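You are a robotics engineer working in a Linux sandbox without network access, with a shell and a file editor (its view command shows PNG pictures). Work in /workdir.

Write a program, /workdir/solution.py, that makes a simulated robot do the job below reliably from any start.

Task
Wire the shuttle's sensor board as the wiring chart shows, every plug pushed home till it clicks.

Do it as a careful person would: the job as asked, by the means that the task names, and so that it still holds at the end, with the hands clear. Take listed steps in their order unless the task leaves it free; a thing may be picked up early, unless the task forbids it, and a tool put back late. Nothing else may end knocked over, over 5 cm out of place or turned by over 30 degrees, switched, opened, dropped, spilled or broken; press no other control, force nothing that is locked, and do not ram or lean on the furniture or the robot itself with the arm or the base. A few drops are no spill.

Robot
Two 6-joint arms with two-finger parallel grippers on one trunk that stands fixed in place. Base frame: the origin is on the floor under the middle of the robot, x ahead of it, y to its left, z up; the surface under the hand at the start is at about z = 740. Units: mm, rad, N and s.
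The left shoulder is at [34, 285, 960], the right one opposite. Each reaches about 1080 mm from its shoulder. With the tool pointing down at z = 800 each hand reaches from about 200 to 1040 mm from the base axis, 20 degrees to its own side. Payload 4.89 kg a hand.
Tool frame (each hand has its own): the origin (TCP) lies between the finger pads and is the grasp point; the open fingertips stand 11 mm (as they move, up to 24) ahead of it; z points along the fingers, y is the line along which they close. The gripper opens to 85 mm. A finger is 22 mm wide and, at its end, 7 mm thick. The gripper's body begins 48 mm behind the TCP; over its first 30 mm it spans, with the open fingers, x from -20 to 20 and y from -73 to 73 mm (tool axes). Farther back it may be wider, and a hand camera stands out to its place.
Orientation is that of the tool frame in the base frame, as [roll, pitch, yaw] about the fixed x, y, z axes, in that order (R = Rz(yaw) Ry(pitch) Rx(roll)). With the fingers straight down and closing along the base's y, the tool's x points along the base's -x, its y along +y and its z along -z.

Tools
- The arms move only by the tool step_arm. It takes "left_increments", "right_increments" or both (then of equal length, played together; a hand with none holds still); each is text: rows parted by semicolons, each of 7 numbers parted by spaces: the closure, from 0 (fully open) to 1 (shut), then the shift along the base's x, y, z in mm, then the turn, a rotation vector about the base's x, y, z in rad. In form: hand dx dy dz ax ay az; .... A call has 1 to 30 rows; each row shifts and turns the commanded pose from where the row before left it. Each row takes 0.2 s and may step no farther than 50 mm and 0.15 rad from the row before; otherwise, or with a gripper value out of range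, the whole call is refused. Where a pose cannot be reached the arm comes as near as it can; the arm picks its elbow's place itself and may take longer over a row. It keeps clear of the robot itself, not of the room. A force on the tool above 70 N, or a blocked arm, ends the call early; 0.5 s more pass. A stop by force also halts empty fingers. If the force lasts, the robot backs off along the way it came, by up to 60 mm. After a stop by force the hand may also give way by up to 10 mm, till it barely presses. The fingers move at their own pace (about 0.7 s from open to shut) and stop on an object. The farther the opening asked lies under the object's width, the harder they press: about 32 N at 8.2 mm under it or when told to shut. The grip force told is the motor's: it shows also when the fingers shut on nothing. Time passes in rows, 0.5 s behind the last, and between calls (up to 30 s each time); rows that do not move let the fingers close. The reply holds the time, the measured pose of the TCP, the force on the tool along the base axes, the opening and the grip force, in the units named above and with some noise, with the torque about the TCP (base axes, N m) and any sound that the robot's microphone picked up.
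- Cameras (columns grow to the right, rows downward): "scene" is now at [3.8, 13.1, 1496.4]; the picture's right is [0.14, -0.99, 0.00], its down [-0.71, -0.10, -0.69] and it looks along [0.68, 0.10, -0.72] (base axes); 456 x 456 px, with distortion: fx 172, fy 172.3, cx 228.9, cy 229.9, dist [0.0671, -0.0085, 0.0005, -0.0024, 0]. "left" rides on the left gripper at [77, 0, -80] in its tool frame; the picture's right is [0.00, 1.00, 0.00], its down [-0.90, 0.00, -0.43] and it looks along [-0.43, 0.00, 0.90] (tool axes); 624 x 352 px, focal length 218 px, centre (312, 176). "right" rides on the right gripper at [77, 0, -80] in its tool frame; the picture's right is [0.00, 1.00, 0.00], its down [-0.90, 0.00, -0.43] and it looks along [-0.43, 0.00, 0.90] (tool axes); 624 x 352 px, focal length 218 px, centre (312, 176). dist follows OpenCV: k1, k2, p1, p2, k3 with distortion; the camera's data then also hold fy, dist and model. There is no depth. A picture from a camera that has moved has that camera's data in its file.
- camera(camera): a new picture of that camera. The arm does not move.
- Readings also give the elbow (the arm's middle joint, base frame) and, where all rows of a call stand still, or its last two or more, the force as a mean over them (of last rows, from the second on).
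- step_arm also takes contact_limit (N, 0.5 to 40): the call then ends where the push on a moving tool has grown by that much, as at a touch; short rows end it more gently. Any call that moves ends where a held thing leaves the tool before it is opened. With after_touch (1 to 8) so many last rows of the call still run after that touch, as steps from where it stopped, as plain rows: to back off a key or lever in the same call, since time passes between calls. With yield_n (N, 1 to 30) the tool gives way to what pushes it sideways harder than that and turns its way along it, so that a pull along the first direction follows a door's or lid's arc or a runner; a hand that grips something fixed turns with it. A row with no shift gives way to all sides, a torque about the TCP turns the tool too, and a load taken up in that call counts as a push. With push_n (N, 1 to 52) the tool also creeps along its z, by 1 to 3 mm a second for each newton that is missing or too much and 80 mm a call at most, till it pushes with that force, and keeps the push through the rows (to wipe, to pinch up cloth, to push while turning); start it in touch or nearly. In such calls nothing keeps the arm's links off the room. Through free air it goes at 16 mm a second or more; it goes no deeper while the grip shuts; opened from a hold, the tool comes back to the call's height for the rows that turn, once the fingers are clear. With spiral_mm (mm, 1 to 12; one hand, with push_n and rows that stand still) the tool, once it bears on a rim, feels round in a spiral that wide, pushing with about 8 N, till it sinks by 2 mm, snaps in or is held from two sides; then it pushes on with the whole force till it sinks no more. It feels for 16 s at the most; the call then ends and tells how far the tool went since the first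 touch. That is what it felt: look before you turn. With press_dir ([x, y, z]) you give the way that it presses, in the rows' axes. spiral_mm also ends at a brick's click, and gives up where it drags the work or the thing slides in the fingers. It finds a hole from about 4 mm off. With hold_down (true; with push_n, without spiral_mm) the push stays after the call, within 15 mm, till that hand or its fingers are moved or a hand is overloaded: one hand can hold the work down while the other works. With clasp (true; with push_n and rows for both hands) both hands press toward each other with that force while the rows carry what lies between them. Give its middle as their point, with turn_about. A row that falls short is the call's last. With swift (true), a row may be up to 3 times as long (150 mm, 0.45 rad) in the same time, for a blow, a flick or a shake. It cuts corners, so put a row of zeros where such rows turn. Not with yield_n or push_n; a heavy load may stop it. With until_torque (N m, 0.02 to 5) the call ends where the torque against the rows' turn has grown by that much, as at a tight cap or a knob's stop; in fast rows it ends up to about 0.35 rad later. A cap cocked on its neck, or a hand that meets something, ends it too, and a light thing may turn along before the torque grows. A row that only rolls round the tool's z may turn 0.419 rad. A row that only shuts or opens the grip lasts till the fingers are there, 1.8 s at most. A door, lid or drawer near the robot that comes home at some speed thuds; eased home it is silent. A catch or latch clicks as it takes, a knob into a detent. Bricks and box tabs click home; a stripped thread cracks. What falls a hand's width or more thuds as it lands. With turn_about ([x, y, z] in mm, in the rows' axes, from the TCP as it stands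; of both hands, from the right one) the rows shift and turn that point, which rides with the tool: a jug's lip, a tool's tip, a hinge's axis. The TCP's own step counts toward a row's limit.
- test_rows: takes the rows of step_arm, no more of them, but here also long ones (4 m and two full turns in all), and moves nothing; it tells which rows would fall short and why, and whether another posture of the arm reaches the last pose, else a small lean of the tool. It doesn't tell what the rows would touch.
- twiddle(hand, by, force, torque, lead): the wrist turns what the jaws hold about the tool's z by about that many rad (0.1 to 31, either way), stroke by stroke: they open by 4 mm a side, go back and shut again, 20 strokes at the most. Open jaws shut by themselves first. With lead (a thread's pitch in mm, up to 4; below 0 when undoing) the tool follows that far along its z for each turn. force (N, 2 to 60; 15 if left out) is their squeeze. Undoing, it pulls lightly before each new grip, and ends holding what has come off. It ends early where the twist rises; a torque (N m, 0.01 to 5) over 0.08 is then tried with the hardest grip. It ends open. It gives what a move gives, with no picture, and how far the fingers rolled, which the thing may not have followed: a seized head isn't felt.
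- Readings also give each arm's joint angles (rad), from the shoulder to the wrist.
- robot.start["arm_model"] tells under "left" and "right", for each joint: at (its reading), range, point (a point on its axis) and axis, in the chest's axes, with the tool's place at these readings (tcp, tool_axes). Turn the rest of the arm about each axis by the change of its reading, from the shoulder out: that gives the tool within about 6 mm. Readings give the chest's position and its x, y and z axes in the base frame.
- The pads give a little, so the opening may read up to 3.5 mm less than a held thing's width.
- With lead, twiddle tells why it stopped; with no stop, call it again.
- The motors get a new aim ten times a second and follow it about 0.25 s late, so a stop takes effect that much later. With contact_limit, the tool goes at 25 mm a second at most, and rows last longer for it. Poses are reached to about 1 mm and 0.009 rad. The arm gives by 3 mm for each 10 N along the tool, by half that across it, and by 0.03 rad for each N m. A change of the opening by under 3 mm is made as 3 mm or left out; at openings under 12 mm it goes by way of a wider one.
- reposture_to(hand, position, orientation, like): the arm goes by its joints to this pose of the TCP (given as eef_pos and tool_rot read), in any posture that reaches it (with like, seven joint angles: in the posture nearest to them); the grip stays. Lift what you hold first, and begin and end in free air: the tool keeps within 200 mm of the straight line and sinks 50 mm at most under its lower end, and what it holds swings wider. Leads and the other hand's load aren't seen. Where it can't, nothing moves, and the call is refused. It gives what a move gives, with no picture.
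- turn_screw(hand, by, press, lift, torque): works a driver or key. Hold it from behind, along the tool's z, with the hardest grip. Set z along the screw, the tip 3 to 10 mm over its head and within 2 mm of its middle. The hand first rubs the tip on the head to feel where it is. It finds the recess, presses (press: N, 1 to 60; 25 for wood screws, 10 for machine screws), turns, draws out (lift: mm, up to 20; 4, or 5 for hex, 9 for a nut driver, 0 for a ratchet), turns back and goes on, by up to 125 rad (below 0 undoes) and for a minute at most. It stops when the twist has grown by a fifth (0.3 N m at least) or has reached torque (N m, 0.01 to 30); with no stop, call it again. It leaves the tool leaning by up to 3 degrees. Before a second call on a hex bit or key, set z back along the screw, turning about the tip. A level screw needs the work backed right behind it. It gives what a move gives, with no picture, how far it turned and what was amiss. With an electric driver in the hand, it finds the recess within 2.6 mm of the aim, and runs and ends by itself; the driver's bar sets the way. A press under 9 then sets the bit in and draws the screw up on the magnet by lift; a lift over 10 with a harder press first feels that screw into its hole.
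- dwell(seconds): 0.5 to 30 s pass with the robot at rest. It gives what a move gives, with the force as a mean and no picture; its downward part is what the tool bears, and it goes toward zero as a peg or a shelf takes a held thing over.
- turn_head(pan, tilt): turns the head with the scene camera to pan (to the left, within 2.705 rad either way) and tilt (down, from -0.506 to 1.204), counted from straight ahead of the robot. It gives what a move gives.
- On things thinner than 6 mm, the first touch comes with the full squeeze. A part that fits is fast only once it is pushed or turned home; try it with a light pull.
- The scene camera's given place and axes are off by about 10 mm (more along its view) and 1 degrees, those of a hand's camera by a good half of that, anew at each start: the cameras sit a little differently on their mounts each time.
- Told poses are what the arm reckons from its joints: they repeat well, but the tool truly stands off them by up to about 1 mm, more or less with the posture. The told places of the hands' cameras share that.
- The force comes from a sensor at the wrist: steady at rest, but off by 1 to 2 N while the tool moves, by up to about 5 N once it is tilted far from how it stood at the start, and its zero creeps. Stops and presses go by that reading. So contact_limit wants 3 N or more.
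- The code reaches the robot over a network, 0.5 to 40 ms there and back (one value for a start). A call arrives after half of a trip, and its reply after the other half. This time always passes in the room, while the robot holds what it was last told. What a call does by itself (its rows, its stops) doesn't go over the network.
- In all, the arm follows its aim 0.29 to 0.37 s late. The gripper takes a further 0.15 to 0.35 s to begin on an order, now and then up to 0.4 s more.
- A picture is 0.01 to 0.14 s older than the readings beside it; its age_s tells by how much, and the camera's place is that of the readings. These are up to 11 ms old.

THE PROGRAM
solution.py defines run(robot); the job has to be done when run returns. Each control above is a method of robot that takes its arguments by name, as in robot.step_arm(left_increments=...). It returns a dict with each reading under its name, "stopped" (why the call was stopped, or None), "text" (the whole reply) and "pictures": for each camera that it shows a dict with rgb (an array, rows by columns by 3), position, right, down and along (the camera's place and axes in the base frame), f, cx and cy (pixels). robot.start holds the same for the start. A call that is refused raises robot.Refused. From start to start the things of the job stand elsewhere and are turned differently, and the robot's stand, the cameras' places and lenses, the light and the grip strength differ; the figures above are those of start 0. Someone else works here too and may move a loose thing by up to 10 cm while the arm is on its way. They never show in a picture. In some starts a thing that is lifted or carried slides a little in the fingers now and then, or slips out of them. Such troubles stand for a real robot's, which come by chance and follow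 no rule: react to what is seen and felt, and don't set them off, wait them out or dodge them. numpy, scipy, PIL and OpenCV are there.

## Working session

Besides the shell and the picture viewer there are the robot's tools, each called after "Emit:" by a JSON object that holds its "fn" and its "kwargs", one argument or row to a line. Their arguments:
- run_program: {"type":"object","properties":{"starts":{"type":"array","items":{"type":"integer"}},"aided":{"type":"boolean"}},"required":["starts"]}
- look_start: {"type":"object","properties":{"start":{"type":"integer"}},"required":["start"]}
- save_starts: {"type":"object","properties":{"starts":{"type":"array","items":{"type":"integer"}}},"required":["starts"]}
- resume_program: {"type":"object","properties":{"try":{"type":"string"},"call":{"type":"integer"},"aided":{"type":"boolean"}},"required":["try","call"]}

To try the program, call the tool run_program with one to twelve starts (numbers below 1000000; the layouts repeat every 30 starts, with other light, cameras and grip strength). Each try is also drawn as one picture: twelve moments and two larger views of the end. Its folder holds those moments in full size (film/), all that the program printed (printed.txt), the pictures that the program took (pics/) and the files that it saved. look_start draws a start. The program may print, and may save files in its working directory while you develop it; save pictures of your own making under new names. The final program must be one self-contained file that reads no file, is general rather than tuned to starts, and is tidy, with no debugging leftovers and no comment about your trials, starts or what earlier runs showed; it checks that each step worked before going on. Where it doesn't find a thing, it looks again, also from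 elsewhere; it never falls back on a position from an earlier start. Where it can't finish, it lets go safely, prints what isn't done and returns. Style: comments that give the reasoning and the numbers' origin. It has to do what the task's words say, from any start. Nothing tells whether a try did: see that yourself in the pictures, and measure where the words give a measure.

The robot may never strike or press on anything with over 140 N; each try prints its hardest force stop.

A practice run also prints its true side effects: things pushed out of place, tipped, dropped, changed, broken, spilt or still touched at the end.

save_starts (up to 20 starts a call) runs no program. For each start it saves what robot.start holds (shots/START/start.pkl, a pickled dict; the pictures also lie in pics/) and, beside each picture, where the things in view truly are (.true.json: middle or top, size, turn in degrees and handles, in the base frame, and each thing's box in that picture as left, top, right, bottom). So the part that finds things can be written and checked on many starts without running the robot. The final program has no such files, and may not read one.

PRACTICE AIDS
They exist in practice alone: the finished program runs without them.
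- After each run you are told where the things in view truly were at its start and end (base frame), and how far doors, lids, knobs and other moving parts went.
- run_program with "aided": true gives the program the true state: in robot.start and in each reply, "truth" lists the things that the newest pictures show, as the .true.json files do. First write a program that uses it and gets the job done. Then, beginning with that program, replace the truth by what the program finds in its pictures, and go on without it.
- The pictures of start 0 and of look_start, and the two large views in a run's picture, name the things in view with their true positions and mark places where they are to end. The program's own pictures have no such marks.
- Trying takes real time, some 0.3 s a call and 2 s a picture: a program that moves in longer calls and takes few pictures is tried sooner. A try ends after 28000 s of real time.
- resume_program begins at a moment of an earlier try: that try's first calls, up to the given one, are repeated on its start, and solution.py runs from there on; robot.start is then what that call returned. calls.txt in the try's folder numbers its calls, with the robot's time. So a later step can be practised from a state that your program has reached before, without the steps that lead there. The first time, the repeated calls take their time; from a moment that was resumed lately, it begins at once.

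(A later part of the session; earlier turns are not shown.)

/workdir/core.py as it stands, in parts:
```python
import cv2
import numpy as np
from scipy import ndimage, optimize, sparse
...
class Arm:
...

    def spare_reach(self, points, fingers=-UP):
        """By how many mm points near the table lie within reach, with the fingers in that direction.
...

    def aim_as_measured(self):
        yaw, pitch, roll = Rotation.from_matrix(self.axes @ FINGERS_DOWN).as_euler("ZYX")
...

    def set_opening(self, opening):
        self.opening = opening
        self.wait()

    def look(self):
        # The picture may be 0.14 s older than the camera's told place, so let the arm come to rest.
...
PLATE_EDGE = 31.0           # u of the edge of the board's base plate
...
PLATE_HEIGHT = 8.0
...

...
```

View /workdir/view/b.png

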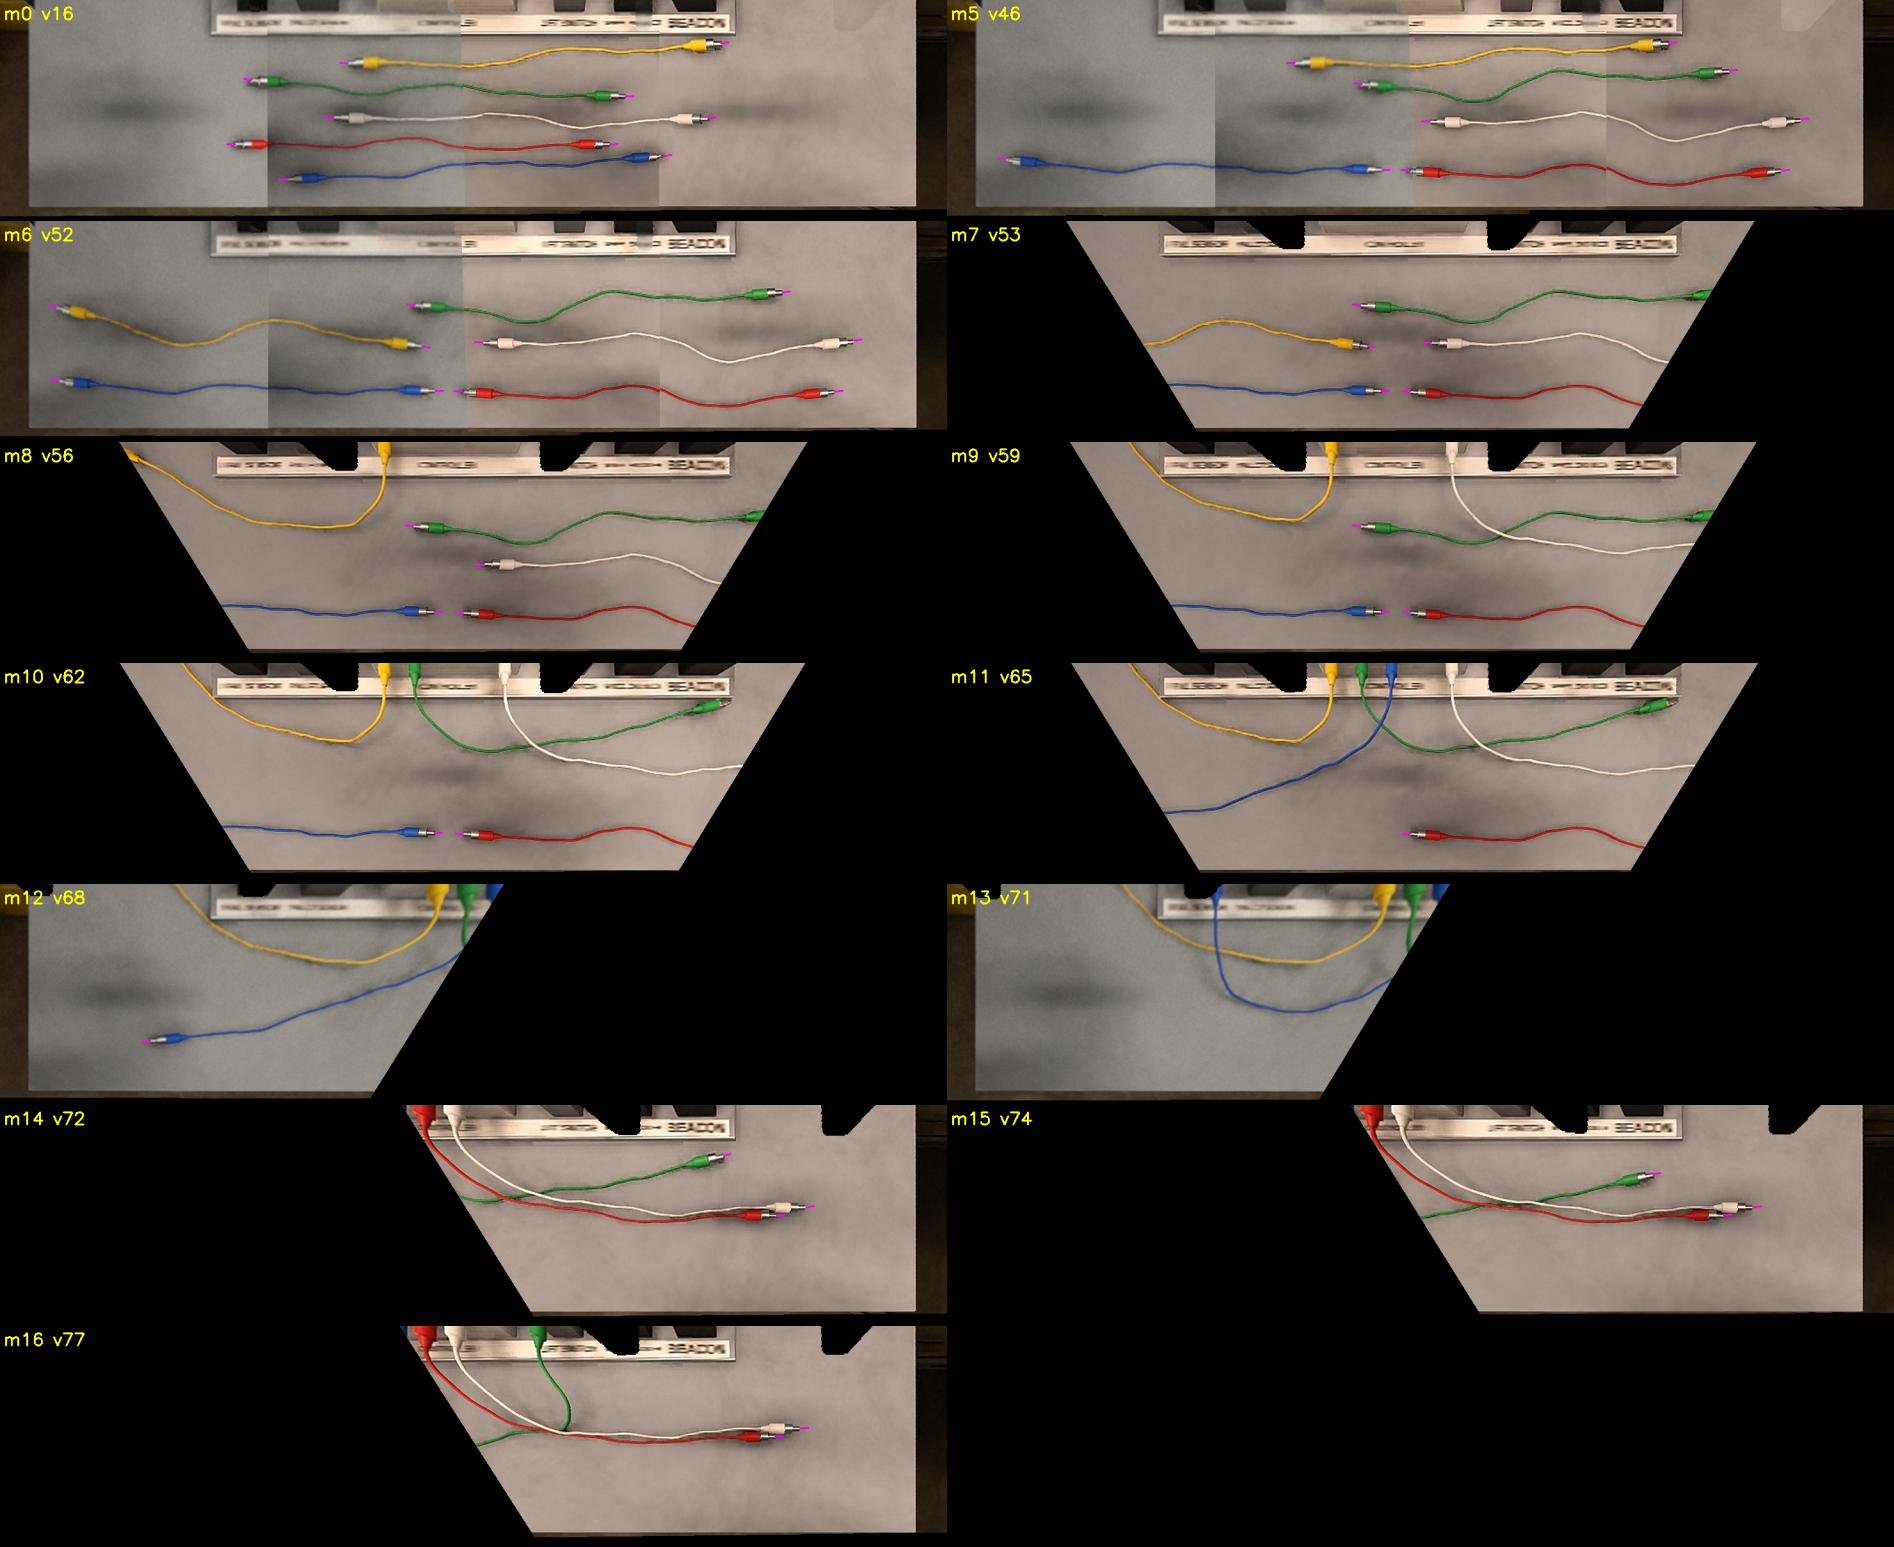

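View /workdir/view/a.png

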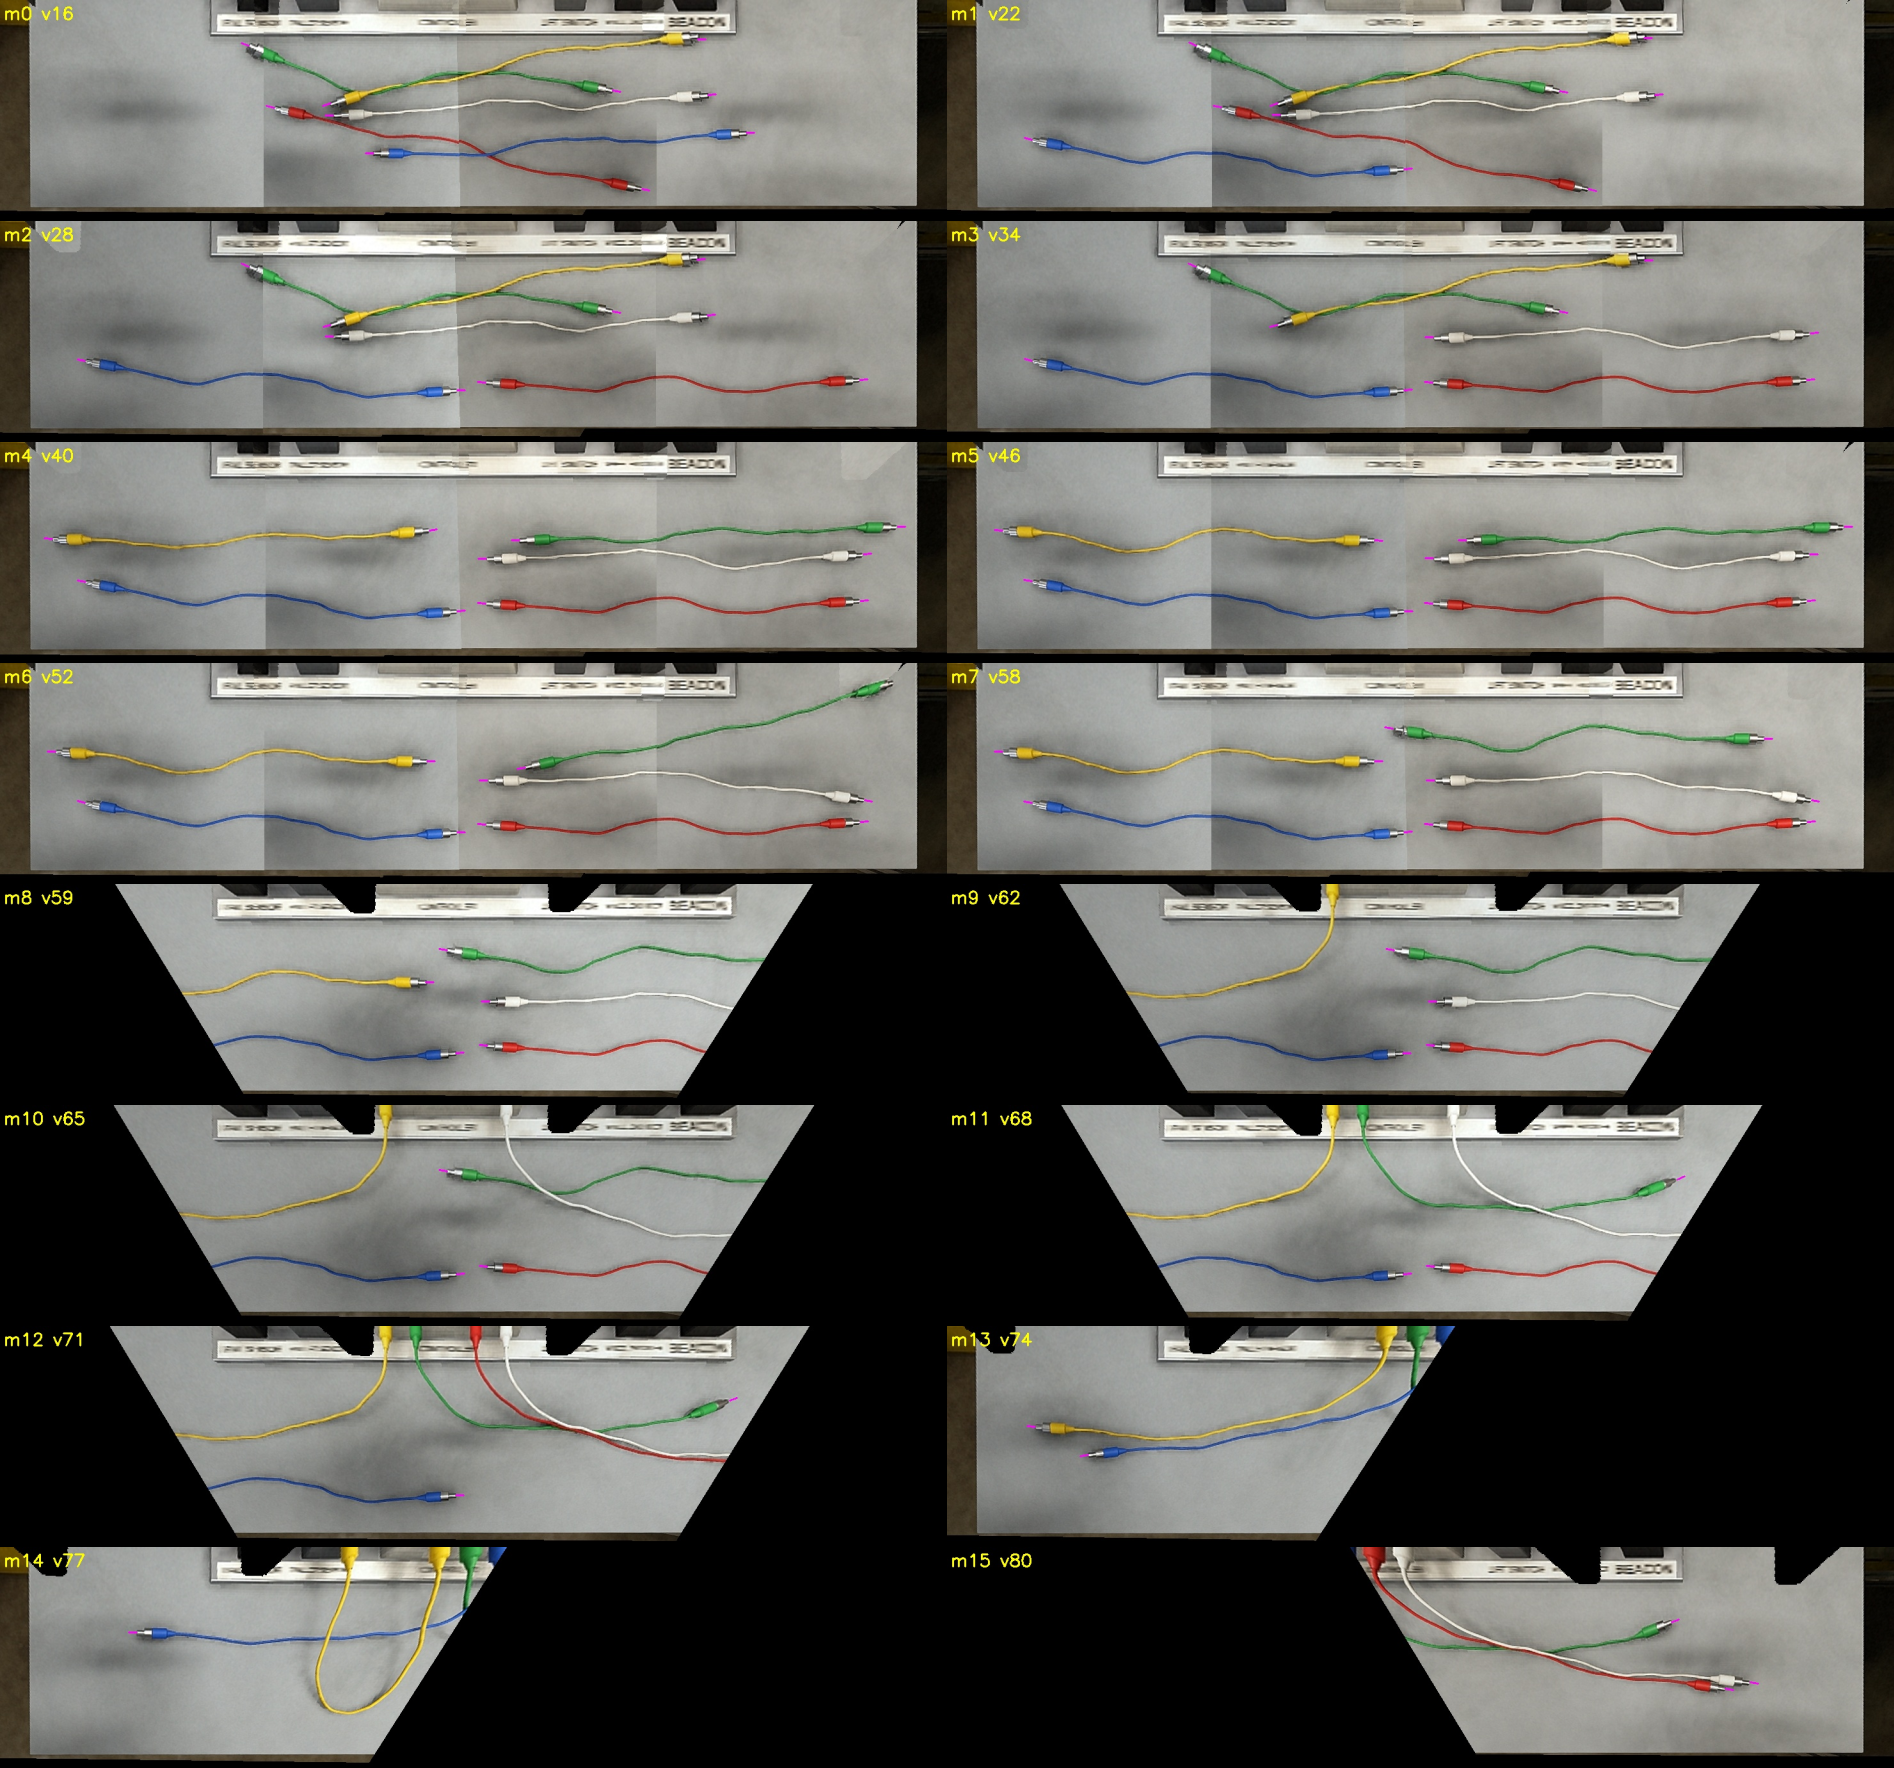

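```bash
cd /workdir; cp -r src src_v2
cat > src/60_job.py <<'E'


# ---------------------------------------------------------------- handling the leads

TRAVEL_Z = 880.0            # the fingertips clear the sensors' tops, 100 mm over the table
GRIP_TILT = 0.2             # keeps the hand's body off the board while a plug goes in
KNUCKLES = (66.0, 20.0, 90.0)   # the hand's half width and half depth, and how far over the tips that is
UPRIGHT_FROM = 72.0         # the u from which the hand needn't lean away from the sensors
WRIST_TURN = 2.3            # how far the wrist safely turns either way
SEATED = PLUG_TIP - 12.5    # u of the middle of a plug's body when it is home


class Lead:
    """A row of the chart: the lead's colour and the v of its two sockets."""

    def __init__(self, colour, port, sensor):
        self.colour, self.port, self.sensor = colour, port, sensor
        self.side = 1 if sensor > port else -1
        self.lane = None        # where its left and right plug are to lie before it is plugged in
        self.times_laid = 0
        self.plugged = set()    # the v of the sockets that it is in
        self.failures = []      # spots at which taking or sweeping it came to nothing

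    def untried(self, spot):
        return all(spot.distance(failed) > 10 for failed in self.failures)


class Hold:
    """A way to take a plug or a cord.

    The fingertips reach depth mm past its axis, and the hand leans away from the board by lean.
    """

    def __init__(self, spot, radius, opening, depth, lean=0.0, tilt=0.0):
        self.spot, self.radius, self.opening = spot, radius, opening
        self.depth, self.lean, self.tilt = depth, lean, tilt
        self.on_plug = radius == PLUG_RADIUS
        self.firm = self.on_plug and depth > 4 and not lean
        # A thing that points at the robot is held back to front.
        self.flip = np.pi * (abs(spot.yaw) > WRIST_TURN)

    def fits(self, width):
        # The pads give, so the opening may read a little less than the thing's width.
        return 13.5 < width < 17.5 if self.on_plug else 0.8 < width < 6.5

    def at(self, spot, lean=0.0):
        """The same hold, with the thing at another spot."""
        moved = copy.copy(self)
        moved.spot, moved.lean = spot, lean
        return moved

    def clearance(self):
        """How far the open fingertips' lowest edge is over the table while the thing lies on it."""
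        return (self.radius - self.depth - PAD_HALF_WIDTH * np.sin(self.tilt)
                - (self.opening / 2 + PAD_THICKNESS) * np.sin(self.lean))

    def pose(self, board, lift=0.0, back=0.0):
        """The hand's pose with the held thing lift mm over the table, drawn back along the fingers."""
        yaw = wrap(self.spot.yaw + self.flip)
        angles = board.yaw + yaw, self.tilt, -np.sign(yaw) * self.lean
        axis = board.point(self.spot.u, self.spot.v, TABLE_Z + self.radius + lift)
        return np.r_[axis - (finger_reach(16.0) - self.depth + back) * tool_axes(*angles)[:, 2], angles]


def hop(goals):
    """Takes each arm to its pose by way of a height at which nothing stands."""
    move({arm: [np.r_[arm.aim[:2], max(arm.aim[2], TRAVEL_Z), arm.aim[3:]],
                np.r_[pose[:2], max(pose[2], TRAVEL_Z), pose[3:]], pose] for arm, pose in goals.items()})


def set_openings(openings, rows=1):
    for arm, opening in openings.items():
        arm.opening = opening
    play({arm: np.zeros((rows, 6)) for arm in openings})


def let_go(holds):
    """Opens the fingers and leaves them round the things for 2 s, in which these stop rolling."""
    if holds:
        set_openings({arm: hold.opening for arm, hold in holds.items()}, rows=10)
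        move({arm: [arm.aim - np.r_[40 * arm.axes[:, 2], 0, 0, 0]] for arm in holds}, stride=15)


class Wiring:
    """The job.

    The cords are springy, a plug's shoulder hooks any cord that it is dragged across, and a nudged
    lead may roll off the table. So the leads are first lifted by both ends, topmost first, into lanes
    on their sensors' side. Then they are plugged in, the front lane first: the loop that a lead
    makes swings outward, where by then no loose lead is left.
    """

    def __init__(self, robot):
        self.arms = [Arm(robot, "left"), Arm(robot, "right")]
        self.board, self.edges, self.leads = None, None, []

    # ------------------------------------------------------------ looking

    def arm_for(self, *poses):
        """The arm that reaches all the poses best; the other one gets out of its way."""
        other, arm = sorted(self.arms, key=lambda arm: min(arm.spare_reach(pose) for pose in poses))
        other.rest()
        return arm

    def views_from_above(self, vs):
        """From here each arm's camera sees from the sockets to the table's front edge."""
        for arm in vs:
            arm.opening = FULL_OPENING
        hop({arm: self.board.pose(165, v, 970) for arm, v in vs.items()})
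        return [arm.look() for arm in vs]

    def table_near(self, v):
        table = Table(self.board, self.views_from_above({self.arm_for(self.board.pose(165, v, 970)): v}), self.edges)
        dbg_table(table)
        return table

    def whole_table(self):
        views = [view for vs in ((130, -480), (440, -170)) for view in self.views_from_above(dict(zip(self.arms, vs)))]
        self.edges = self.edges or Table(self.board, views).edges()
        table = Table(self.board, views, self.edges)
        dbg_table(table)
        return table

    # ------------------------------------------------------------ where a lead can be taken

    def lean_needed(self, spot, arms):
        """How far one of these hands must lean to reach the spot and keep 4 mm off the sensors, or None."""
        front, right, left = self.edges
        if not (spot.u < front - 2 and right + 5 < spot.v < left - 5):
            return None
        beside = max(spot.v - self.board.sensors[0], self.board.sensors[-1] - spot.v) > 125
        width, depth, height = KNUCKLES
        for lean in (0.0, 0.1, 0.15, 0.2, 0.25, 0.3, 0.35):
            bulge = (abs(np.sin(spot.yaw)) * (width * np.cos(lean) - height * np.sin(lean))
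                     + abs(np.cos(spot.yaw)) * depth)
            # A finger must not come down on the base plate, nor the camera face the board.
            clear = (spot.u > max(bulge + 4, PLATE_EDGE + (7 if lean > 0.22 else 20))
                     and (spot.u > 110 or abs(spot.yaw) < WRIST_TURN))
            pose = Hold(spot, 0.0, 0.0, 0.0, lean).pose(self.board)
            if (beside or clear) and any(arm.spare_reach(pose) > 5 for arm in arms):
                return lean
        return None

    def obstacles(self, table, lead, plug=None):
        """What lies higher than a cord, and the other leads' cords."""
        cords = table.other_cords(lead.colour)
        raised = np.zeros_like(cords)
        for v in (v for other in self.leads for v in other.plugged):
            raised |= np.hypot(table.U, table.V - v) < 125
        # A cord leaves its socket 50 mm up, where the hand is some 10 mm wider than at its tips.
        raised = cv2.dilate((raised & cords).astype(np.uint8), np.ones((21, 21), np.uint8)) > 0
        return table.other_plugs(plug) | raised, cords

    def plug_hold(self, table, lead, plug, arms, margin=2, tilt=0.0):
        """A firm hold if the plug lies flat and free, a shallow one over cords beside it, or None."""
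        lean = self.lean_needed(plug, arms) if plug.score and lead.untried(plug) else None
        if lean is None:
            return None
        high, cords = self.obstacles(table, lead, plug)
        opening = 22.0 if lean else 24.0
        size = PAD_HALF_WIDTH + margin, PAD_HALF_WIDTH + margin, opening / 2 + PAD_THICKNESS + margin
        if table.touches(high, plug, *size) or table.touches(cords, plug, 10, 10, 4):
            return None
        # The fingertips' lowest edge stays a mm over the table, or over the cords.
        floor = 1.0
        if table.touches(cords, plug, *size) or table.touches(cords, plug, 20, 28, 7):
            floor, tilt = 2 * CORD_RADIUS + 0.8, 0.0
        depth = Hold(plug, PLUG_RADIUS, opening, 0.0, lean, tilt).clearance() - floor
        return Hold(plug, PLUG_RADIUS, opening, depth, lean, tilt) if depth > 1.5 else None

    def cord_hold(self, table, lead, near, arms, within, margin=2):
        """A hold on the free stretch of cord that is nearest to a spot and points its way, or None."""
        things = np.logical_or(*self.obstacles(table, lead))
        for spot in sorted(table.cord_spots(lead.colour), key=near.distance):
            if spot.distance(near) > within:
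                break
            if np.cos(spot.yaw - near.yaw) < 0:
                spot = spot.turned(np.pi)
            # With more than a slight lean, or where the cord rises to a socket, the fingers would miss it.
            lean = self.lean_needed(spot, arms)
            if (lean in (0.0, 0.1) and lead.untried(spot)
                    and all(np.hypot(spot.u, spot.v - v) > 160 for v in lead.plugged)
                    and not table.touches(things, spot, 12 + margin, 12 + margin, 15 + margin)):
                return Hold(spot, CORD_RADIUS, 16.0, CORD_RADIUS - 0.6 - 10 * lean, lean)
        return None

    def end_hold(self, table, lead, end, arms, within, margin=2):
        """A hold on an end of a lead, by its plug if that can be had."""
        return (self.plug_hold(table, lead, end, arms, margin)
                or self.cord_hold(table, lead, end, arms, within, margin))

    # ------------------------------------------------------------ single actions

    def check_hold(self, arm, lead, hold):
        """What a close look makes of a planned hold: the thing may have rolled or been moved."""
        table = Table(self.board, [arm.look()], self.edges)
        plugs = [plug for plug in table.plugs[lead.colour] if plug.distance(hold.spot) < 120]
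        if hold.on_plug and plugs:
            found = (self.plug_hold(table, lead, plugs[0], [arm], 0, hold.tilt)
                     or self.cord_hold(table, lead, plugs[0], [arm], 100))
        else:
            found = self.cord_hold(table, lead, hold.spot, [arm], 60, 0)
        dbg('take', lead.colour, hold, '->', found)
        if not found or abs(wrap(found.spot.yaw - hold.spot.yaw)) > 0.7:
            return None
        found.flip = hold.flip
        return found

    def take(self, plans, firm=False):
        """Grips each arm's lead by its planned hold, all at once; the holds as made, or None.

        A lead's free end often rolls when the other end is gripped or let go, so a hand that has
        got hold keeps it while the other tries again.
        """
        plans, held = dict(plans), {}
        for _ in range(5):
            for arm, (_, hold) in plans.items():
                arm.opening = hold.opening
            hop({arm: hold.pose(self.board, back=80) for arm, (_, hold) in plans.items()})
            found = {arm: self.check_hold(arm, *plan) for arm, plan in plans.items()}
            if refused := [arm for arm, hold in found.items() if not hold or (firm and not hold.firm)]:
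                for lead, hold in map(plans.get, refused):
                    lead.failures.append(hold.spot)
                break
            # Only what lies right under the hand is seen well enough, and is known to lie still.
            moved = any(hold.spot.distance(plans[arm][1].spot) > 12 for arm, hold in found.items())
            plans = {arm: (plans[arm][0], hold) for arm, hold in found.items()}
            if moved:
                continue
            for arm, hold in found.items():
                arm.opening = hold.opening
            move({arm: [hold.pose(self.board, back=22)] for arm, hold in found.items()})
            for arm in found:
                arm.trim()
            touched = move({arm: [hold.pose(self.board)] for arm, hold in found.items()}, stride=4, contact_limit=5)
            if not touched:
                set_openings(dict.fromkeys(found, 0.0))
                held.update({arm: hold for arm, hold in found.items() if hold.fits(arm.width)})
            plans = {arm: plan for arm, plan in plans.items() if arm not in held}
            if not plans:
                return held
            dbg('GRIP FAILED', touched, [arm.width for arm in found])
            let_go({arm: found[arm] for arm in plans})
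        else:
            for lead, hold in plans.values():
                lead.failures.append(hold.spot)
        let_go(held)
        return None

    def carry(self, holds, goals, lift):
        """Lifts what the arms hold and sets it down at their goals, or where the pull on it grows."""
        there = {arm: hold.at(goals[arm], self.lean_needed(goals[arm], [arm]) or 0.0) for arm, hold in holds.items()}
        stopped = move({arm: [hold.pose(self.board, lift), there[arm].pose(self.board, lift)]
                        for arm, hold in holds.items()}, stride=10, contact_limit=8)
        dbg('carried', list(goals.values()), stopped, [arm.width for arm in holds])
        move({arm: [np.r_[arm.aim[:2], hold.pose(self.board, max(0.5, 1.0 - hold.clearance()))[2], arm.aim[3:]]]
              for arm, hold in there.items()}, stride=5, contact_limit=5)
        let_go(holds)

    def sweep(self, spot):
        """Pushes what lies at the spot away from the board with the sides of the fingers.

        Closing along the board, the hand is slim enough to get right in front of the sensors.
        """
        dbg('sweep', spot)

        def pose(u, height):
            fingers = Hold(Spot(u, spot.v, 0.0), 0.0, 12.0, -PAD_HALF_WIDTH * np.sin(0.25), tilt=0.25)
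            return fingers.pose(self.board, height)

        # The fingers come down behind it, but no nearer than 7 mm to the sockets' faces.
        start, off_plate = max(spot.u - 28, 18.0), PLATE_EDGE + PAD_HALF_WIDTH + 3
        height = PLATE_HEIGHT + 1.5 if start < off_plate else 1.5
        arm = self.arm_for(pose(start, height))
        arm.opening = 12.0
        hop({arm: pose(start, 26.0)})
        arm.trim()
        if not arm.move(pose(start, height), stride=4, contact_limit=5):
            past = max(start, off_plate)
            arm.move(pose(past, height), pose(past + 8, 1.5), pose(max(past + 20, UPRIGHT_FROM), 1.5),
                     stride=2, contact_limit=10)
        arm.shift(40 * UP, stride=15)

    def free_spot(self, table, lead, end):
        """A clear place near an end of a lead where it could lie instead."""
        front, right, left = self.edges
        room = ndimage.distance_transform_edt(table.seen & ~np.logical_or(*self.obstacles(table, lead, end)))
        allowed = ((table.U > UPRIGHT_FROM + 20) & (table.U < front - 70)
                   & (table.V > right + 60) & (table.V < left - 60))
        for v in lead.plugged:
            allowed &= np.hypot(table.U, table.V - v) < LEAD_LENGTH - 50
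        merit = np.minimum(room, 45) - 0.15 * np.abs(np.hypot(table.U - end.u, table.V - end.v) - 40)
        cell = np.unravel_index(np.where(allowed, merit, -np.inf).argmax(), room.shape)
        return table.U[cell], table.V[cell]

    def loosen(self, table, lead, end):
        """Moves an end of a lead that cannot be taken properly where it lies."""
        dbg('loosen', lead.colour, end)
        hold = self.end_hold(table, lead, end, self.arms, 110)
        if hold:
            u, v = self.free_spot(table, lead, end)
            yaw = np.clip(hold.spot.yaw, -1.7, 1.7) if hold.on_plug else hold.spot.yaw
            goal = Spot(hold.spot.u + u - end.u, hold.spot.v + v - end.v, yaw)
        else:
            high, _ = self.obstacles(table, lead, end)
            for spot in (Spot(*end.at(along), 0.0) for along in (-3, -45, -90)):
                if 20 < spot.u < UPRIGHT_FROM and lead.untried(spot) and not table.touches(high, spot, 0, 40, 15):
                    lead.failures.append(spot)
                    return self.sweep(spot)
            # The end follows a pull along the cord: from the other end, unless that is plugged in.
            far = end if lead.plugged else max(table.ends(lead.colour), key=end.distance)
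            hold = self.end_hold(table, lead, far, self.arms, LEAD_LENGTH)
            if not hold:
                return lead.failures.clear()
            u, v = hold.spot.at(-70 if lead.plugged else 90)
            goal = Spot(np.clip(u, UPRIGHT_FROM + 10, 220), np.clip(v, self.edges[1] + 50, self.edges[2] - 50), hold.spot.yaw)
        arm = self.arm_for(hold.pose(self.board), hold.at(goal).pose(self.board))
        if held := self.take({arm: (lead, hold)}):
            self.carry(held, {arm: goal}, 25)

    def plug_in(self, lead, hold, v):
        """Takes a plug and pushes it home in the socket at v."""
        rise = self.board.origin[2] - TABLE_Z - PLUG_RADIUS

        def before(u, lift=0.0):
            return hold.at(Spot(u, v, 0.0)).pose(self.board, rise + lift)

        arm = self.arm_for(hold.pose(self.board), before(SEATED))
        if not (held := self.take({arm: (lead, hold)}, firm=True)):
            return
        hold = held[arm]
        # It travels 30 mm higher than the sockets, so that it passes over the cords that leave them.
        arm.move(hold.pose(self.board, rise + 30), before(90, 30), before(PLUG_TIP + 20),
                 before(PLUG_TIP + 4), stride=15)
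        arm.trim()
        if hold.fits(arm.width):
            dbg_held(arm, lead, self.board, v)
            arm.clicks = 0
            # The catch takes some 14 N; the arm's give lets the force grow gently beyond the seat.
            arm.move(before(SEATED - 8), stride=1.5, contact_limit=20)
            dbg('pushed', lead.colour, round(v), arm.clicks, arm.position - before(SEATED)[:3], arm.force)
            if not arm.clicks:
                arm.move(before(PLUG_TIP + 4), stride=5)
                arm.wait(3, push_n=28, spiral_mm=6, press_dir=self.board.inward.tolist())
                arm.aim_as_measured()
                dbg('SPIRAL', lead.colour, v, arm.clicks, arm.position - before(SEATED)[:3], arm.force)
            if arm.clicks:
                set_openings({arm: hold.opening + 2})
                arm.shift(50 * UP - 10 * self.board.inward, stride=15)
                lead.plugged.add(v)
                lead.failures.clear()
                return
            arm.shift(-30 * self.board.inward, stride=10)
            arm.move(before(150), before(150, 0.7 - rise), stride=5, contact_limit=5)
        dbg('LOST', arm.width)
        let_go(held)

    # ------------------------------------------------------------ laying the leads out

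    def plan_lanes(self):
        """Puts the leads in the order in which they are plugged in, and gives each its lane.

        A plug that travels over a cord under which its own cord passes would tangle with it. So the
        inner sensors come first, and each inner plug waits on its own side of its port.
        """
        _, right, left = self.edges
        room = {1: left, -1: -right}
        self.leads.sort(key=lambda lead: (room[lead.side], abs(lead.sensor)))
        for k, lead in enumerate(self.leads):
            group = [other for other in self.leads if other.side == lead.side]
            # From just where the hand needn't lean to 100 mm off the front edge.
            behind = len(group) - 1 - group.index(lead)
            u = UPRIGHT_FROM + 13 + behind * min(90, (self.edges[0] - 100 - 85) / max(len(group) - 1, 1))
            vs = lead.side * np.arange(PLUG_TIP + 5, room[lead.side] - LEAD_LENGTH - 60, 5)
            # The inner plug must stay clear of the cords that will by then leave their sockets.
            taken = np.array([np.inf] + [v for other in self.leads[:k] for v in (other.port, other.sensor)])
            v = max(vs, key=lambda v: min(np.abs(taken - v).min(), 60) - 0.1 * abs(v - lead.port))
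            lead.lane = [Spot(u, v, np.pi / 2), Spot(u, v + lead.side * LEAD_LENGTH, np.pi / 2)][::-lead.side]
            lead.lane[1].yaw *= -1
        dbg('lanes', {lead.colour: lead.lane for lead in self.leads})

    @staticmethod
    def in_lane(table, lead):
        plugs = table.plugs[lead.colour]
        return lead.times_laid >= 3 or (len(plugs) == 2 and all(
            abs(plug.u - goal.u) < 30 and abs(plug.v - goal.v) < 15 for plug, goal in zip(plugs, lead.lane)))

    def blockers(self, table, lead):
        """The leads that lie in this one's lane, or where the fingers come down at its ends."""
        return [other for other in self.leads if other is not lead
                and (table.touches(table.cords[other.colour], lead.lane[0], LEAD_LENGTH + PLUG_TIP, PLUG_TIP, 15)
                     or any(table.touches(table.cords[other.colour], end, 15, 15, 24) for end in lead.lane))]

    def spare_lane(self, table, lead, waiting):
        """Where a lead can lie for now, out of the way of the first one waiting, and how poor that place is."""
        front, right, left = self.edges
        us = np.arange(UPRIGHT_FROM + 3, front - 40, 6)
        us_left, us_right, vs = (x.ravel() for x in np.meshgrid(us, us, np.arange(right + 60, left - 60 - LEAD_LENGTH, 20)))
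        near = np.abs(us_left - us_right) < 110
        u, v = np.array([us_left, us_right])[:, near], vs[near]
        v = np.array([v + np.sqrt(LEAD_LENGTH ** 2 - (u[0] - u[1]) ** 2), v])
        part = np.linspace(-0.06, 1.06, 57)[:, None]
        line = u[0] + part * (u[1] - u[0]), v[0] + part * (v[1] - v[0])
        taken = table.other_cords(lead.colour) | table.outlines(
            [plug for other in self.leads if other is not lead for plug in table.plugs[other.colour]])
        room = table.read(ndimage.distance_transform_edt(~taken), *line)
        # Lying on another lead would trap it; the fingers want 22 mm at the plugs; the edge is a danger.
        cost = (np.interp(room.min(0), [3, 12, 35], [150, 20, 0])
                + np.interp(np.minimum(room[:6].min(0), room[-6:].min(0)), [14, 24, 45], [150, 15, 0])
                + np.interp(front - u.max(0), [40, 90, 160], [50, 10, 0]))
        for other in waiting:
            if other is not lead:
                within = (line[1] < other.lane[0].v + 50) & (line[1] > other.lane[1].v - 50)
                in_way = (within & (np.abs(line[0] - other.lane[0].u) < 42)).any(0)
                cost += in_way * (100 if other is waiting[0] else 12 if other.side == waiting[0].side else 3)
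        yaws = np.arctan2(v[0] - v[1], u[1] - u[0])
        for k in np.argsort(cost):
            goals = [Spot(u[0, k], v[0, k], yaws[k]), Spot(u[1, k], v[1, k], yaws[k] + np.pi)]
            if all(self.lean_needed(goal, [arm]) == 0 for arm, goal in zip(self.arms, goals)):
                return goals, cost[k]

    def plan_lift(self, table, lead, waiting):
        """The cost of lifting a lead by both ends, the arms' plans and its goals; None if it cannot be held."""
        holds = [self.end_hold(table, lead, end, [arm], 170) for arm, end in zip(self.arms, table.ends(lead.colour))]
        # The cameras, which stand out towards each other, need the hands 300 mm apart.
        if not all(holds) or holds[0].spot.distance(holds[1].spot) < 300:
            return None
        goals, cost = self.spare_lane(table, lead, waiting) if self.blockers(table, lead) else (lead.lane, -30)
        cost += sum(20 * (not hold.on_plug) + 10 * (not hold.firm) for hold in holds)
        return cost, {arm: (lead, hold) for arm, hold in zip(self.arms, holds)}, goals

    def lift(self, lead, way, plans, goals):
        """Lifts a lead by both ends and lays it straight between the goals."""
        if not (holds := self.take(plans)):
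            return
        lead.times_laid += goals is lead.lane
        lead.failures.clear()
        # How much of the lead hangs beyond each hand. Along a cord that is less sure, so 10 mm are
        # added, and the hands never stretch it.
        at = [2.0 * np.hypot(way[0] - holds[arm].spot.u, way[1] - holds[arm].spot.v).argmin() for arm in self.arms]
        beyond = np.array([at[0], 2.0 * way.shape[1] - at[1]]) * [not holds[arm].on_plug for arm in self.arms]
        if beyond.any():
            beyond *= max(LEAD_LENGTH - (at[1] - at[0]) + 10, 0) / beyond.sum()
        goals = {arm: Spot(*goal.at(-back), goal.yaw) for arm, goal, back in zip(self.arms, goals, beyond)}
        # The sagging middle and a dangling plug have to pass over the other leads.
        self.carry(holds, goals, max(80, beyond.max() + 40))

    def pull_apart(self, table, pair):
        """Draws two leads that are wound round each other off to opposite sides."""
        front, right, left = self.edges
        options = []
        for leads in (pair, pair[::-1]):
            ends = [table.ends(lead.colour)[k] for k, lead in enumerate(leads)]
            holds = [self.end_hold(table, lead, end, [arm], 170) for arm, lead, end in zip(self.arms, leads, ends)]
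            if all(holds):
                # The farther they already stand out on those sides, the less has to slide through.
                options.append((ends[0].v - ends[1].v, leads, ends, holds))
        if not options:
            return self.loosen(table, pair[0], min(table.ends(pair[0].colour), key=lambda end: end.u))
        _, leads, ends, holds = max(options, key=lambda option: option[0])
        dbg('pull apart', [lead.colour for lead in leads])
        if not (holds := self.take(dict(zip(self.arms, zip(leads, holds))))):
            return
        others = [table.cords[lead.colour] for lead in self.leads if lead not in pair]
        room = ndimage.distance_transform_edt(~np.any(others, axis=0))
        goals = {}
        for arm, end, v in zip(self.arms, ends, (left - 60, right + 60)):
            u = max(np.arange(UPRIGHT_FROM + 10, front - 70, 5), key=lambda u: np.minimum(
                table.read(room, np.linspace(end.u, u), np.linspace(end.v, v)), 30).mean() - 0.02 * abs(u - end.u))
            goals[arm] = Spot(u, v - arm.side * holds[arm].spot.distance(end), arm.side * np.pi / 2)
        self.carry(holds, goals, 25)

    def lay_out(self):
        """Undoes all crossings, then brings the leads to their lanes, the last to be plugged in first."""
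        table = self.whole_table()
        self.plan_lanes()
        for _ in range(5 * len(self.leads)):
            ways = {lead: table.trace(lead.colour) for lead in self.leads if table.cords[lead.colour].any()}
            waiting = [lead for lead in reversed(ways) if not self.in_lane(table, lead)]
            if not waiting:
                return
            # A lead that passes under another has 2 or more points of its way covered there.
            covers = {(upper, lower): covered for upper in ways for lower in ways if upper is not lower
                      and (covered := table.covered(lower.colour, upper.colour, ways[lower])) > 1.0}
            under = {lower for _, lower in covers}
            movers = [upper for upper, _ in covers] or self.blockers(table, waiting[0]) or waiting[:1]
            movers = [lead for lead in ways if lead in movers and lead not in under]
            plans = {lead: plan for lead in movers if (plan := self.plan_lift(table, lead, waiting))}
            dbg('covers', {a.colour[0] + b.colour[0]: round(float(x), 1) for (a, b), x in covers.items()},
                'movers', {lead.colour: round(float(plans[lead][0])) if lead in plans else None for lead in movers})
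            if plans:
                lead = min(plans, key=lambda lead: plans[lead][0])
                self.lift(lead, ways[lead], *plans[lead][1:])
            elif movers:
                lead = min(movers, key=lambda lead: len(lead.failures))
                self.loosen(table, lead, max(table.ends(lead.colour), key=lambda end: end.distance(hold.spot)
                                             if (hold := self.end_hold(table, lead, end, self.arms, 170)) else np.inf))
            else:
                self.pull_apart(table, max(covers, key=lambda pair: min(covers[pair], covers.get(pair[::-1], 0))))
            table = self.whole_table()

    # ------------------------------------------------------------ plugging in

    def loose_end(self, table, lead):
        """The end of a lead that is next to be plugged in: its plug, or where its cord is last seen."""
        if lead.plugged:
            return table.free_end(lead.colour, Spot(PLATE_EDGE, *lead.plugged, 0.0))
        return table.ends(lead.colour)[lead.side > 0]

    def connect(self, lead, v):
        for attempt in range(8):
            if v in lead.plugged:
                return
            # A lead that is in its port reaches some 430 mm to the side.
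            expected = lead.port + 430 * lead.side if v == lead.sensor else lead.lane[lead.side > 0].v
            table = self.table_near(expected)
            plugs = [plug for plug in table.plugs[lead.colour] if abs(plug.v - expected) < 200]
            if not plugs:
                table = self.whole_table()
                if not table.cords[lead.colour].any():
                    return
            end = plugs[0] if plugs else self.loose_end(table, lead)
            hold = self.plug_hold(table, lead, end, self.arms, tilt=GRIP_TILT)
            dbg('connect', lead.colour, round(v), end, hold)
            if hold and hold.firm and not hold.flip:
                self.plug_in(lead, hold, v)
            else:
                self.loosen(table, lead, end)

    def work(self):
        self.board, views = survey_board(self.arms)
        self.leads = [Lead(colour, port, self.board.sensors[sensor])
                      for port, (colour, sensor) in zip(self.board.ports, read_chart(self.arms, self.board, views))]
        self.lay_out()
        for lead in self.leads:
            self.connect(lead, lead.port)
            self.connect(lead, lead.sensor)
        self.whole_table()
        print({lead.colour: len(lead.plugged) for lead in self.leads})


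def run(robot):
    job = Wiring(robot)
    try:
        job.work()
    except Unfinished as reason:
        print("Stopped:", reason)
    for arm in job.arms:
        arm.rest()
E
python - <<'E'
import re
p='/workdir/src/10_geom.py';s=open(p).read();s=s.replace("import cv2\n","import copy\n\nimport cv2\n",1);open(p,'w').write(s)
p='/workdir/src/20_arm.py';s=open(p).read()
a=s.index("    def spare_reach");b=s.index("    def aim_as_measured")
s=s[:a]+'''    def spare_reach(self, pose):
        """By how many mm a pose near the table lies within reach.

        By test_rows the wrist, 240 mm behind the TCP, keeps within 920 mm of a point by the shoulder.
        """
        wrist = pose[:3] - 240 * tool_axes(*pose[3:])[:, 2]
        return 920 - np.hypot(wrist[0] - 60, wrist[1] - self.side * 420)

'''+s[b:]
s=s.replace('''    def set_opening(self, opening):
        self.opening = opening
        self.wait()

''','')
open(p,'w').write(s)
p='/workdir/src/40_table.py';s=open(p).read()
s=s.replace("np.mgrid[-20:360, -800:800]","np.mgrid[-130:340, -800:800]").replace("PLATE_OVERHANG = 60.0","PLATE_OVERHANG = 68.0")
s=s.replace("""            shares, bare = self.classify(view.sample(grid), seen & ground)
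""","""            if (seen & ground).sum() < 1000:
                continue
            shares, bare = self.classify(view.sample(grid), seen & ground)
""")
a=s.index("    def ends(self");b=s.index("    def trace(self")
s=s[:a]+'''    def free_end(self, colour, start):
        """The end of a lead away from a spot on it: its plug, or where its cord is last seen."""
        if plugs := [plug for plug in self.plugs[colour] if plug.distance(start) > 30]:
            return plugs[0]
        u, v = self.U[self.cords[colour]], self.V[self.cords[colour]]
        far = np.hypot(u - start.u, v - start.v).argmax()
        return Spot(u[far], v[far], np.arctan2(v[far] - start.v, start.u - u[far]))

    def ends(self, colour):
        """A lead's two ends from left to right."""
        first = self.free_end(colour, Spot(0.0, self.V.min(), 0.0))
        ends = first, self.free_end(colour, first)
        if not first.score:
            ends = self.free_end(colour, ends[1]), ends[1]
        return sorted(ends, key=lambda end: -end.v)

'''+s[b:]
open(p,'w').write(s)
p='/workdir/src/dbg.py';s=open(p).read()
s=s.replace("im[:345,::-1,::-1][:,100:1580]","im[70:455,::-1,::-1][:,100:1580]")
s+='''def dbg_held(arm,lead,b,v):
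    w=arm.look();want=b.point(PLUG_TIP+4-5,v,b.origin[2])
    c=[np.array(t['centre'])-want for t in w.truth or [] if t['name']==lead.colour+' plug']
    if c: dbg('held off',min(c,key=np.linalg.norm).round(1))
'''
open(p,'w').write(s)
E
./build.sh src/dbg.py; cat > t2.py <<'E'
import sys,time
import dev
from dev import *
import core
core.dbg=lambda *a:print('  ',*a);core.dbg_table=lambda t:None
Spot.__repr__=lambda s:f'({s.u:.0f},{s.v:.0f},{s.yaw:.2f})'
Hold.__repr__=lambda s:f'{"plug" if s.on_plug else "cord"}{s.spot}/d{s.depth:.1f}r{s.lean:.2f}'
class Done(Exception):pass
for st in sys.argv[1:]:
    d=rundir(st,'011');b=loadb(d);n=int([l for l in open(d+'/log.txt') if ' map 0 ' in l][0].split()[1][1:]);views=[loadv(d,i) for i in range(n-3,n+1)]
    class R: start=pickle.load(open('shots/0/start.pkl','rb'))
    J=Wiring(R);J.board=b;J.leads=[Lead(c,p,b.sensors[k]) for p,(c,k) in zip(b.ports,read_chart(0,0,0))]
    t=time.time();J.edges=Table(b,views).edges();T=Table(b,views,J.edges);J.whole_table=lambda:T
    print(st,J.edges,time.time()-t)
    def take(plans,firm=False): print('   TAKE',[(a.name,l.colour,h) for a,(l,h) in plans.items()]);return {a:h for a,(l,h) in plans.items()}
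    def carry(h,g,l): print('   CARRY',list(g.values()),l,[J.lean_needed(x,[a]) for a,x in g.items()]);raise Done
    def sweep(s): print('   SWEEP',s);raise Done
    J.take,J.carry,J.sweep=take,carry,sweep;J.arm_for=lambda *p:J.arms[0]
    try:J.lay_out()
    except Done:print('   t',time.time()-t)
E
python t2.py 0 1 12 19 5 22 24
```

```text
0 (np.float64(303.0), np.float64(-733.0), np.float64(653.0)) 4.01070237159729
   lanes {'yellow': [(175,590,1.57), (175,75,-1.57)], 'blue': [(85,555,1.57), (85,40,-1.57)], 'green': [(203,-60,1.57), (203,-575,-1.57)], 'white': [(144,-80,1.57), (144,-595,-1.57)], 'red': [(85,-135,1.57), (85,-650,-1.57)]}
   covers {} movers {'green': 3}
   TAKE [('left', 'green', plug(108,243,1.57)/d7.0r0.00), ('right', 'green', plug(99,-274,-1.53)/d7.0r0.00)]
   CARRY [(93,581,1.52), (117,67,-1.62)] 80 [0.0, 0.0]
   t 4.7075371742248535
1 (np.float64(303.0), np.float64(-734.0), np.float64(654.0)) 3.8921635150909424
   lanes {'yellow': [(175,590,1.57), (175,75,-1.57)], 'blue': [(85,555,1.57), (85,40,-1.57)], 'green': [(203,-60,1.57), (203,-575,-1.57)], 'white': [(144,-80,1.57), (144,-595,-1.57)], 'red': [(85,-135,1.57), (85,-650,-1.57)]}
   covers {'gw': 3.2, 'wg': 4.2, 'wr': 3.2} movers {}
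   pull apart ['green', 'white']
   TAKE [('left', 'green', plug(85,259,1.47)/d7.0r0.00), ('right', 'white', plug(87,-419,-1.42)/d7.0r0.00)]
   CARRY [(87,594,1.57), (87,-674,-1.57)] 25 [0.0, 0.0]
   t 4.507241725921631
12 (np.float64(303.0), np.float64(-732.0), np.float64(654.0)) 3.6246488094329834
   lanes {'yellow': [(175,590,1.57), (175,75,-1.57)], 'blue': [(85,555,1.57), (85,40,-1.57)], 'green': [(203,-60,1.57), (203,-575,-1.57)], 'white': [(144,-80,1.57), (144,-595,-1.57)], 'red': [(85,-135,1.57), (85,-650,-1.57)]}
   covers {} movers {'yellow': 30}
   TAKE [('left', 'yellow', plug(77,120,1.59)/d7.0r0.00), ('right', 'yellow', plug(50,-392,-1.48)/d2.5r0.25)]
   CARRY [(75,583,1.57), (75,68,-1.57)] 80 [0.0, 0.0]
   t 4.228304147720337
19 (np.float64(303.0), np.float64(-732.0), np.float64(655.0)) 3.6768851280212402
   lanes {'yellow': [(175,590,1.57), (175,75,-1.57)], 'blue': [(85,555,1.57), (85,40,-1.57)], 'green': [(203,-60,1.57), (203,-575,-1.57)], 'white': [(144,-80,1.57), (144,-595,-1.57)], 'red': [(85,-135,1.57), (85,-650,-1.57)]}
   covers {'yb': 7.3, 'yg': 2.4, 'yw': 7.5, 'br': 2.2, 'rb': 4.4} movers {'yellow': 52}
   TAKE [('left', 'yellow', cord(64,196,1.59)/d0.6r0.10), ('right', 'yellow', plug(212,-175,-3.01)/d2.7r0.00)]
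   CARRY [(140,-62,1.59), (129,-532,-1.55)] 85.0 [0.0, 0.0]
   t 4.414643287658691
5 (np.float64(302.0), np.float64(-733.0), np.float64(653.0)) 3.8509092330932617
   lanes {'yellow': [(175,590,1.57), (175,75,-1.57)], 'blue': [(85,555,1.57), (85,40,-1.57)], 'green': [(202,-60,1.57), (202,-575,-1.57)], 'white': [(144,-80,1.57), (144,-595,-1.57)], 'red': [(85,-135,1.57), (85,-650,-1.57)]}
   covers {'yg': 15.2, 'br': 2.0, 'gy': 2.7} movers {'blue': 20}
   TAKE [('left', 'blue', plug(219,80,1.56)/d7.0r0.00), ('right', 'blue', plug(189,-431,-1.52)/d7.0r0.00)]
   CARRY [(195,-158,1.57), (195,-673,-1.57)] 80 [0.0, 0.0]
   t 4.613633155822754
22 (np.float64(303.0), np.float64(-733.0), np.float64(654.0)) 4.144860744476318
   lanes {'yellow': [(175,590,1.57), (175,75,-1.57)], 'blue': [(85,555,1.57), (85,40,-1.57)], 'green': [(203,-60,1.57), (203,-575,-1.57)], 'white': [(144,-80,1.57), (144,-595,-1.57)], 'red': [(85,-135,1.57), (85,-650,-1.57)]}
   covers {'wy': 2.7, 'wg': 4.2} movers {'white': None}
   loosen white (35,89,1.36)
   SWEEP (36,86,0.00)
   t 5.001203298568726
24 (np.float64(302.0), np.float64(-732.0), np.float64(654.0)) 4.054317235946655
   lanes {'yellow': [(175,590,1.57), (175,75,-1.57)], 'blue': [(85,555,1.57), (85,40,-1.57)], 'green': [(202,-60,1.57), (202,-575,-1.57)], 'white': [(144,-80,1.57), (144,-595,-1.57)], 'red': [(85,-135,1.57), (85,-650,-1.57)]}
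   covers {'yg': 24.5, 'gy': 5.8, 'rb': 1.8} movers {'red': 11}
   TAKE [('left', 'red', plug(190,173,1.52)/d7.0r0.00), ('right', 'red', plug(260,-324,-1.57)/d7.0r0.00)]
   CARRY [(189,583,1.56), (195,68,-1.58)] 80 [0.0, 0.0]
   t 4.716405630111694
```

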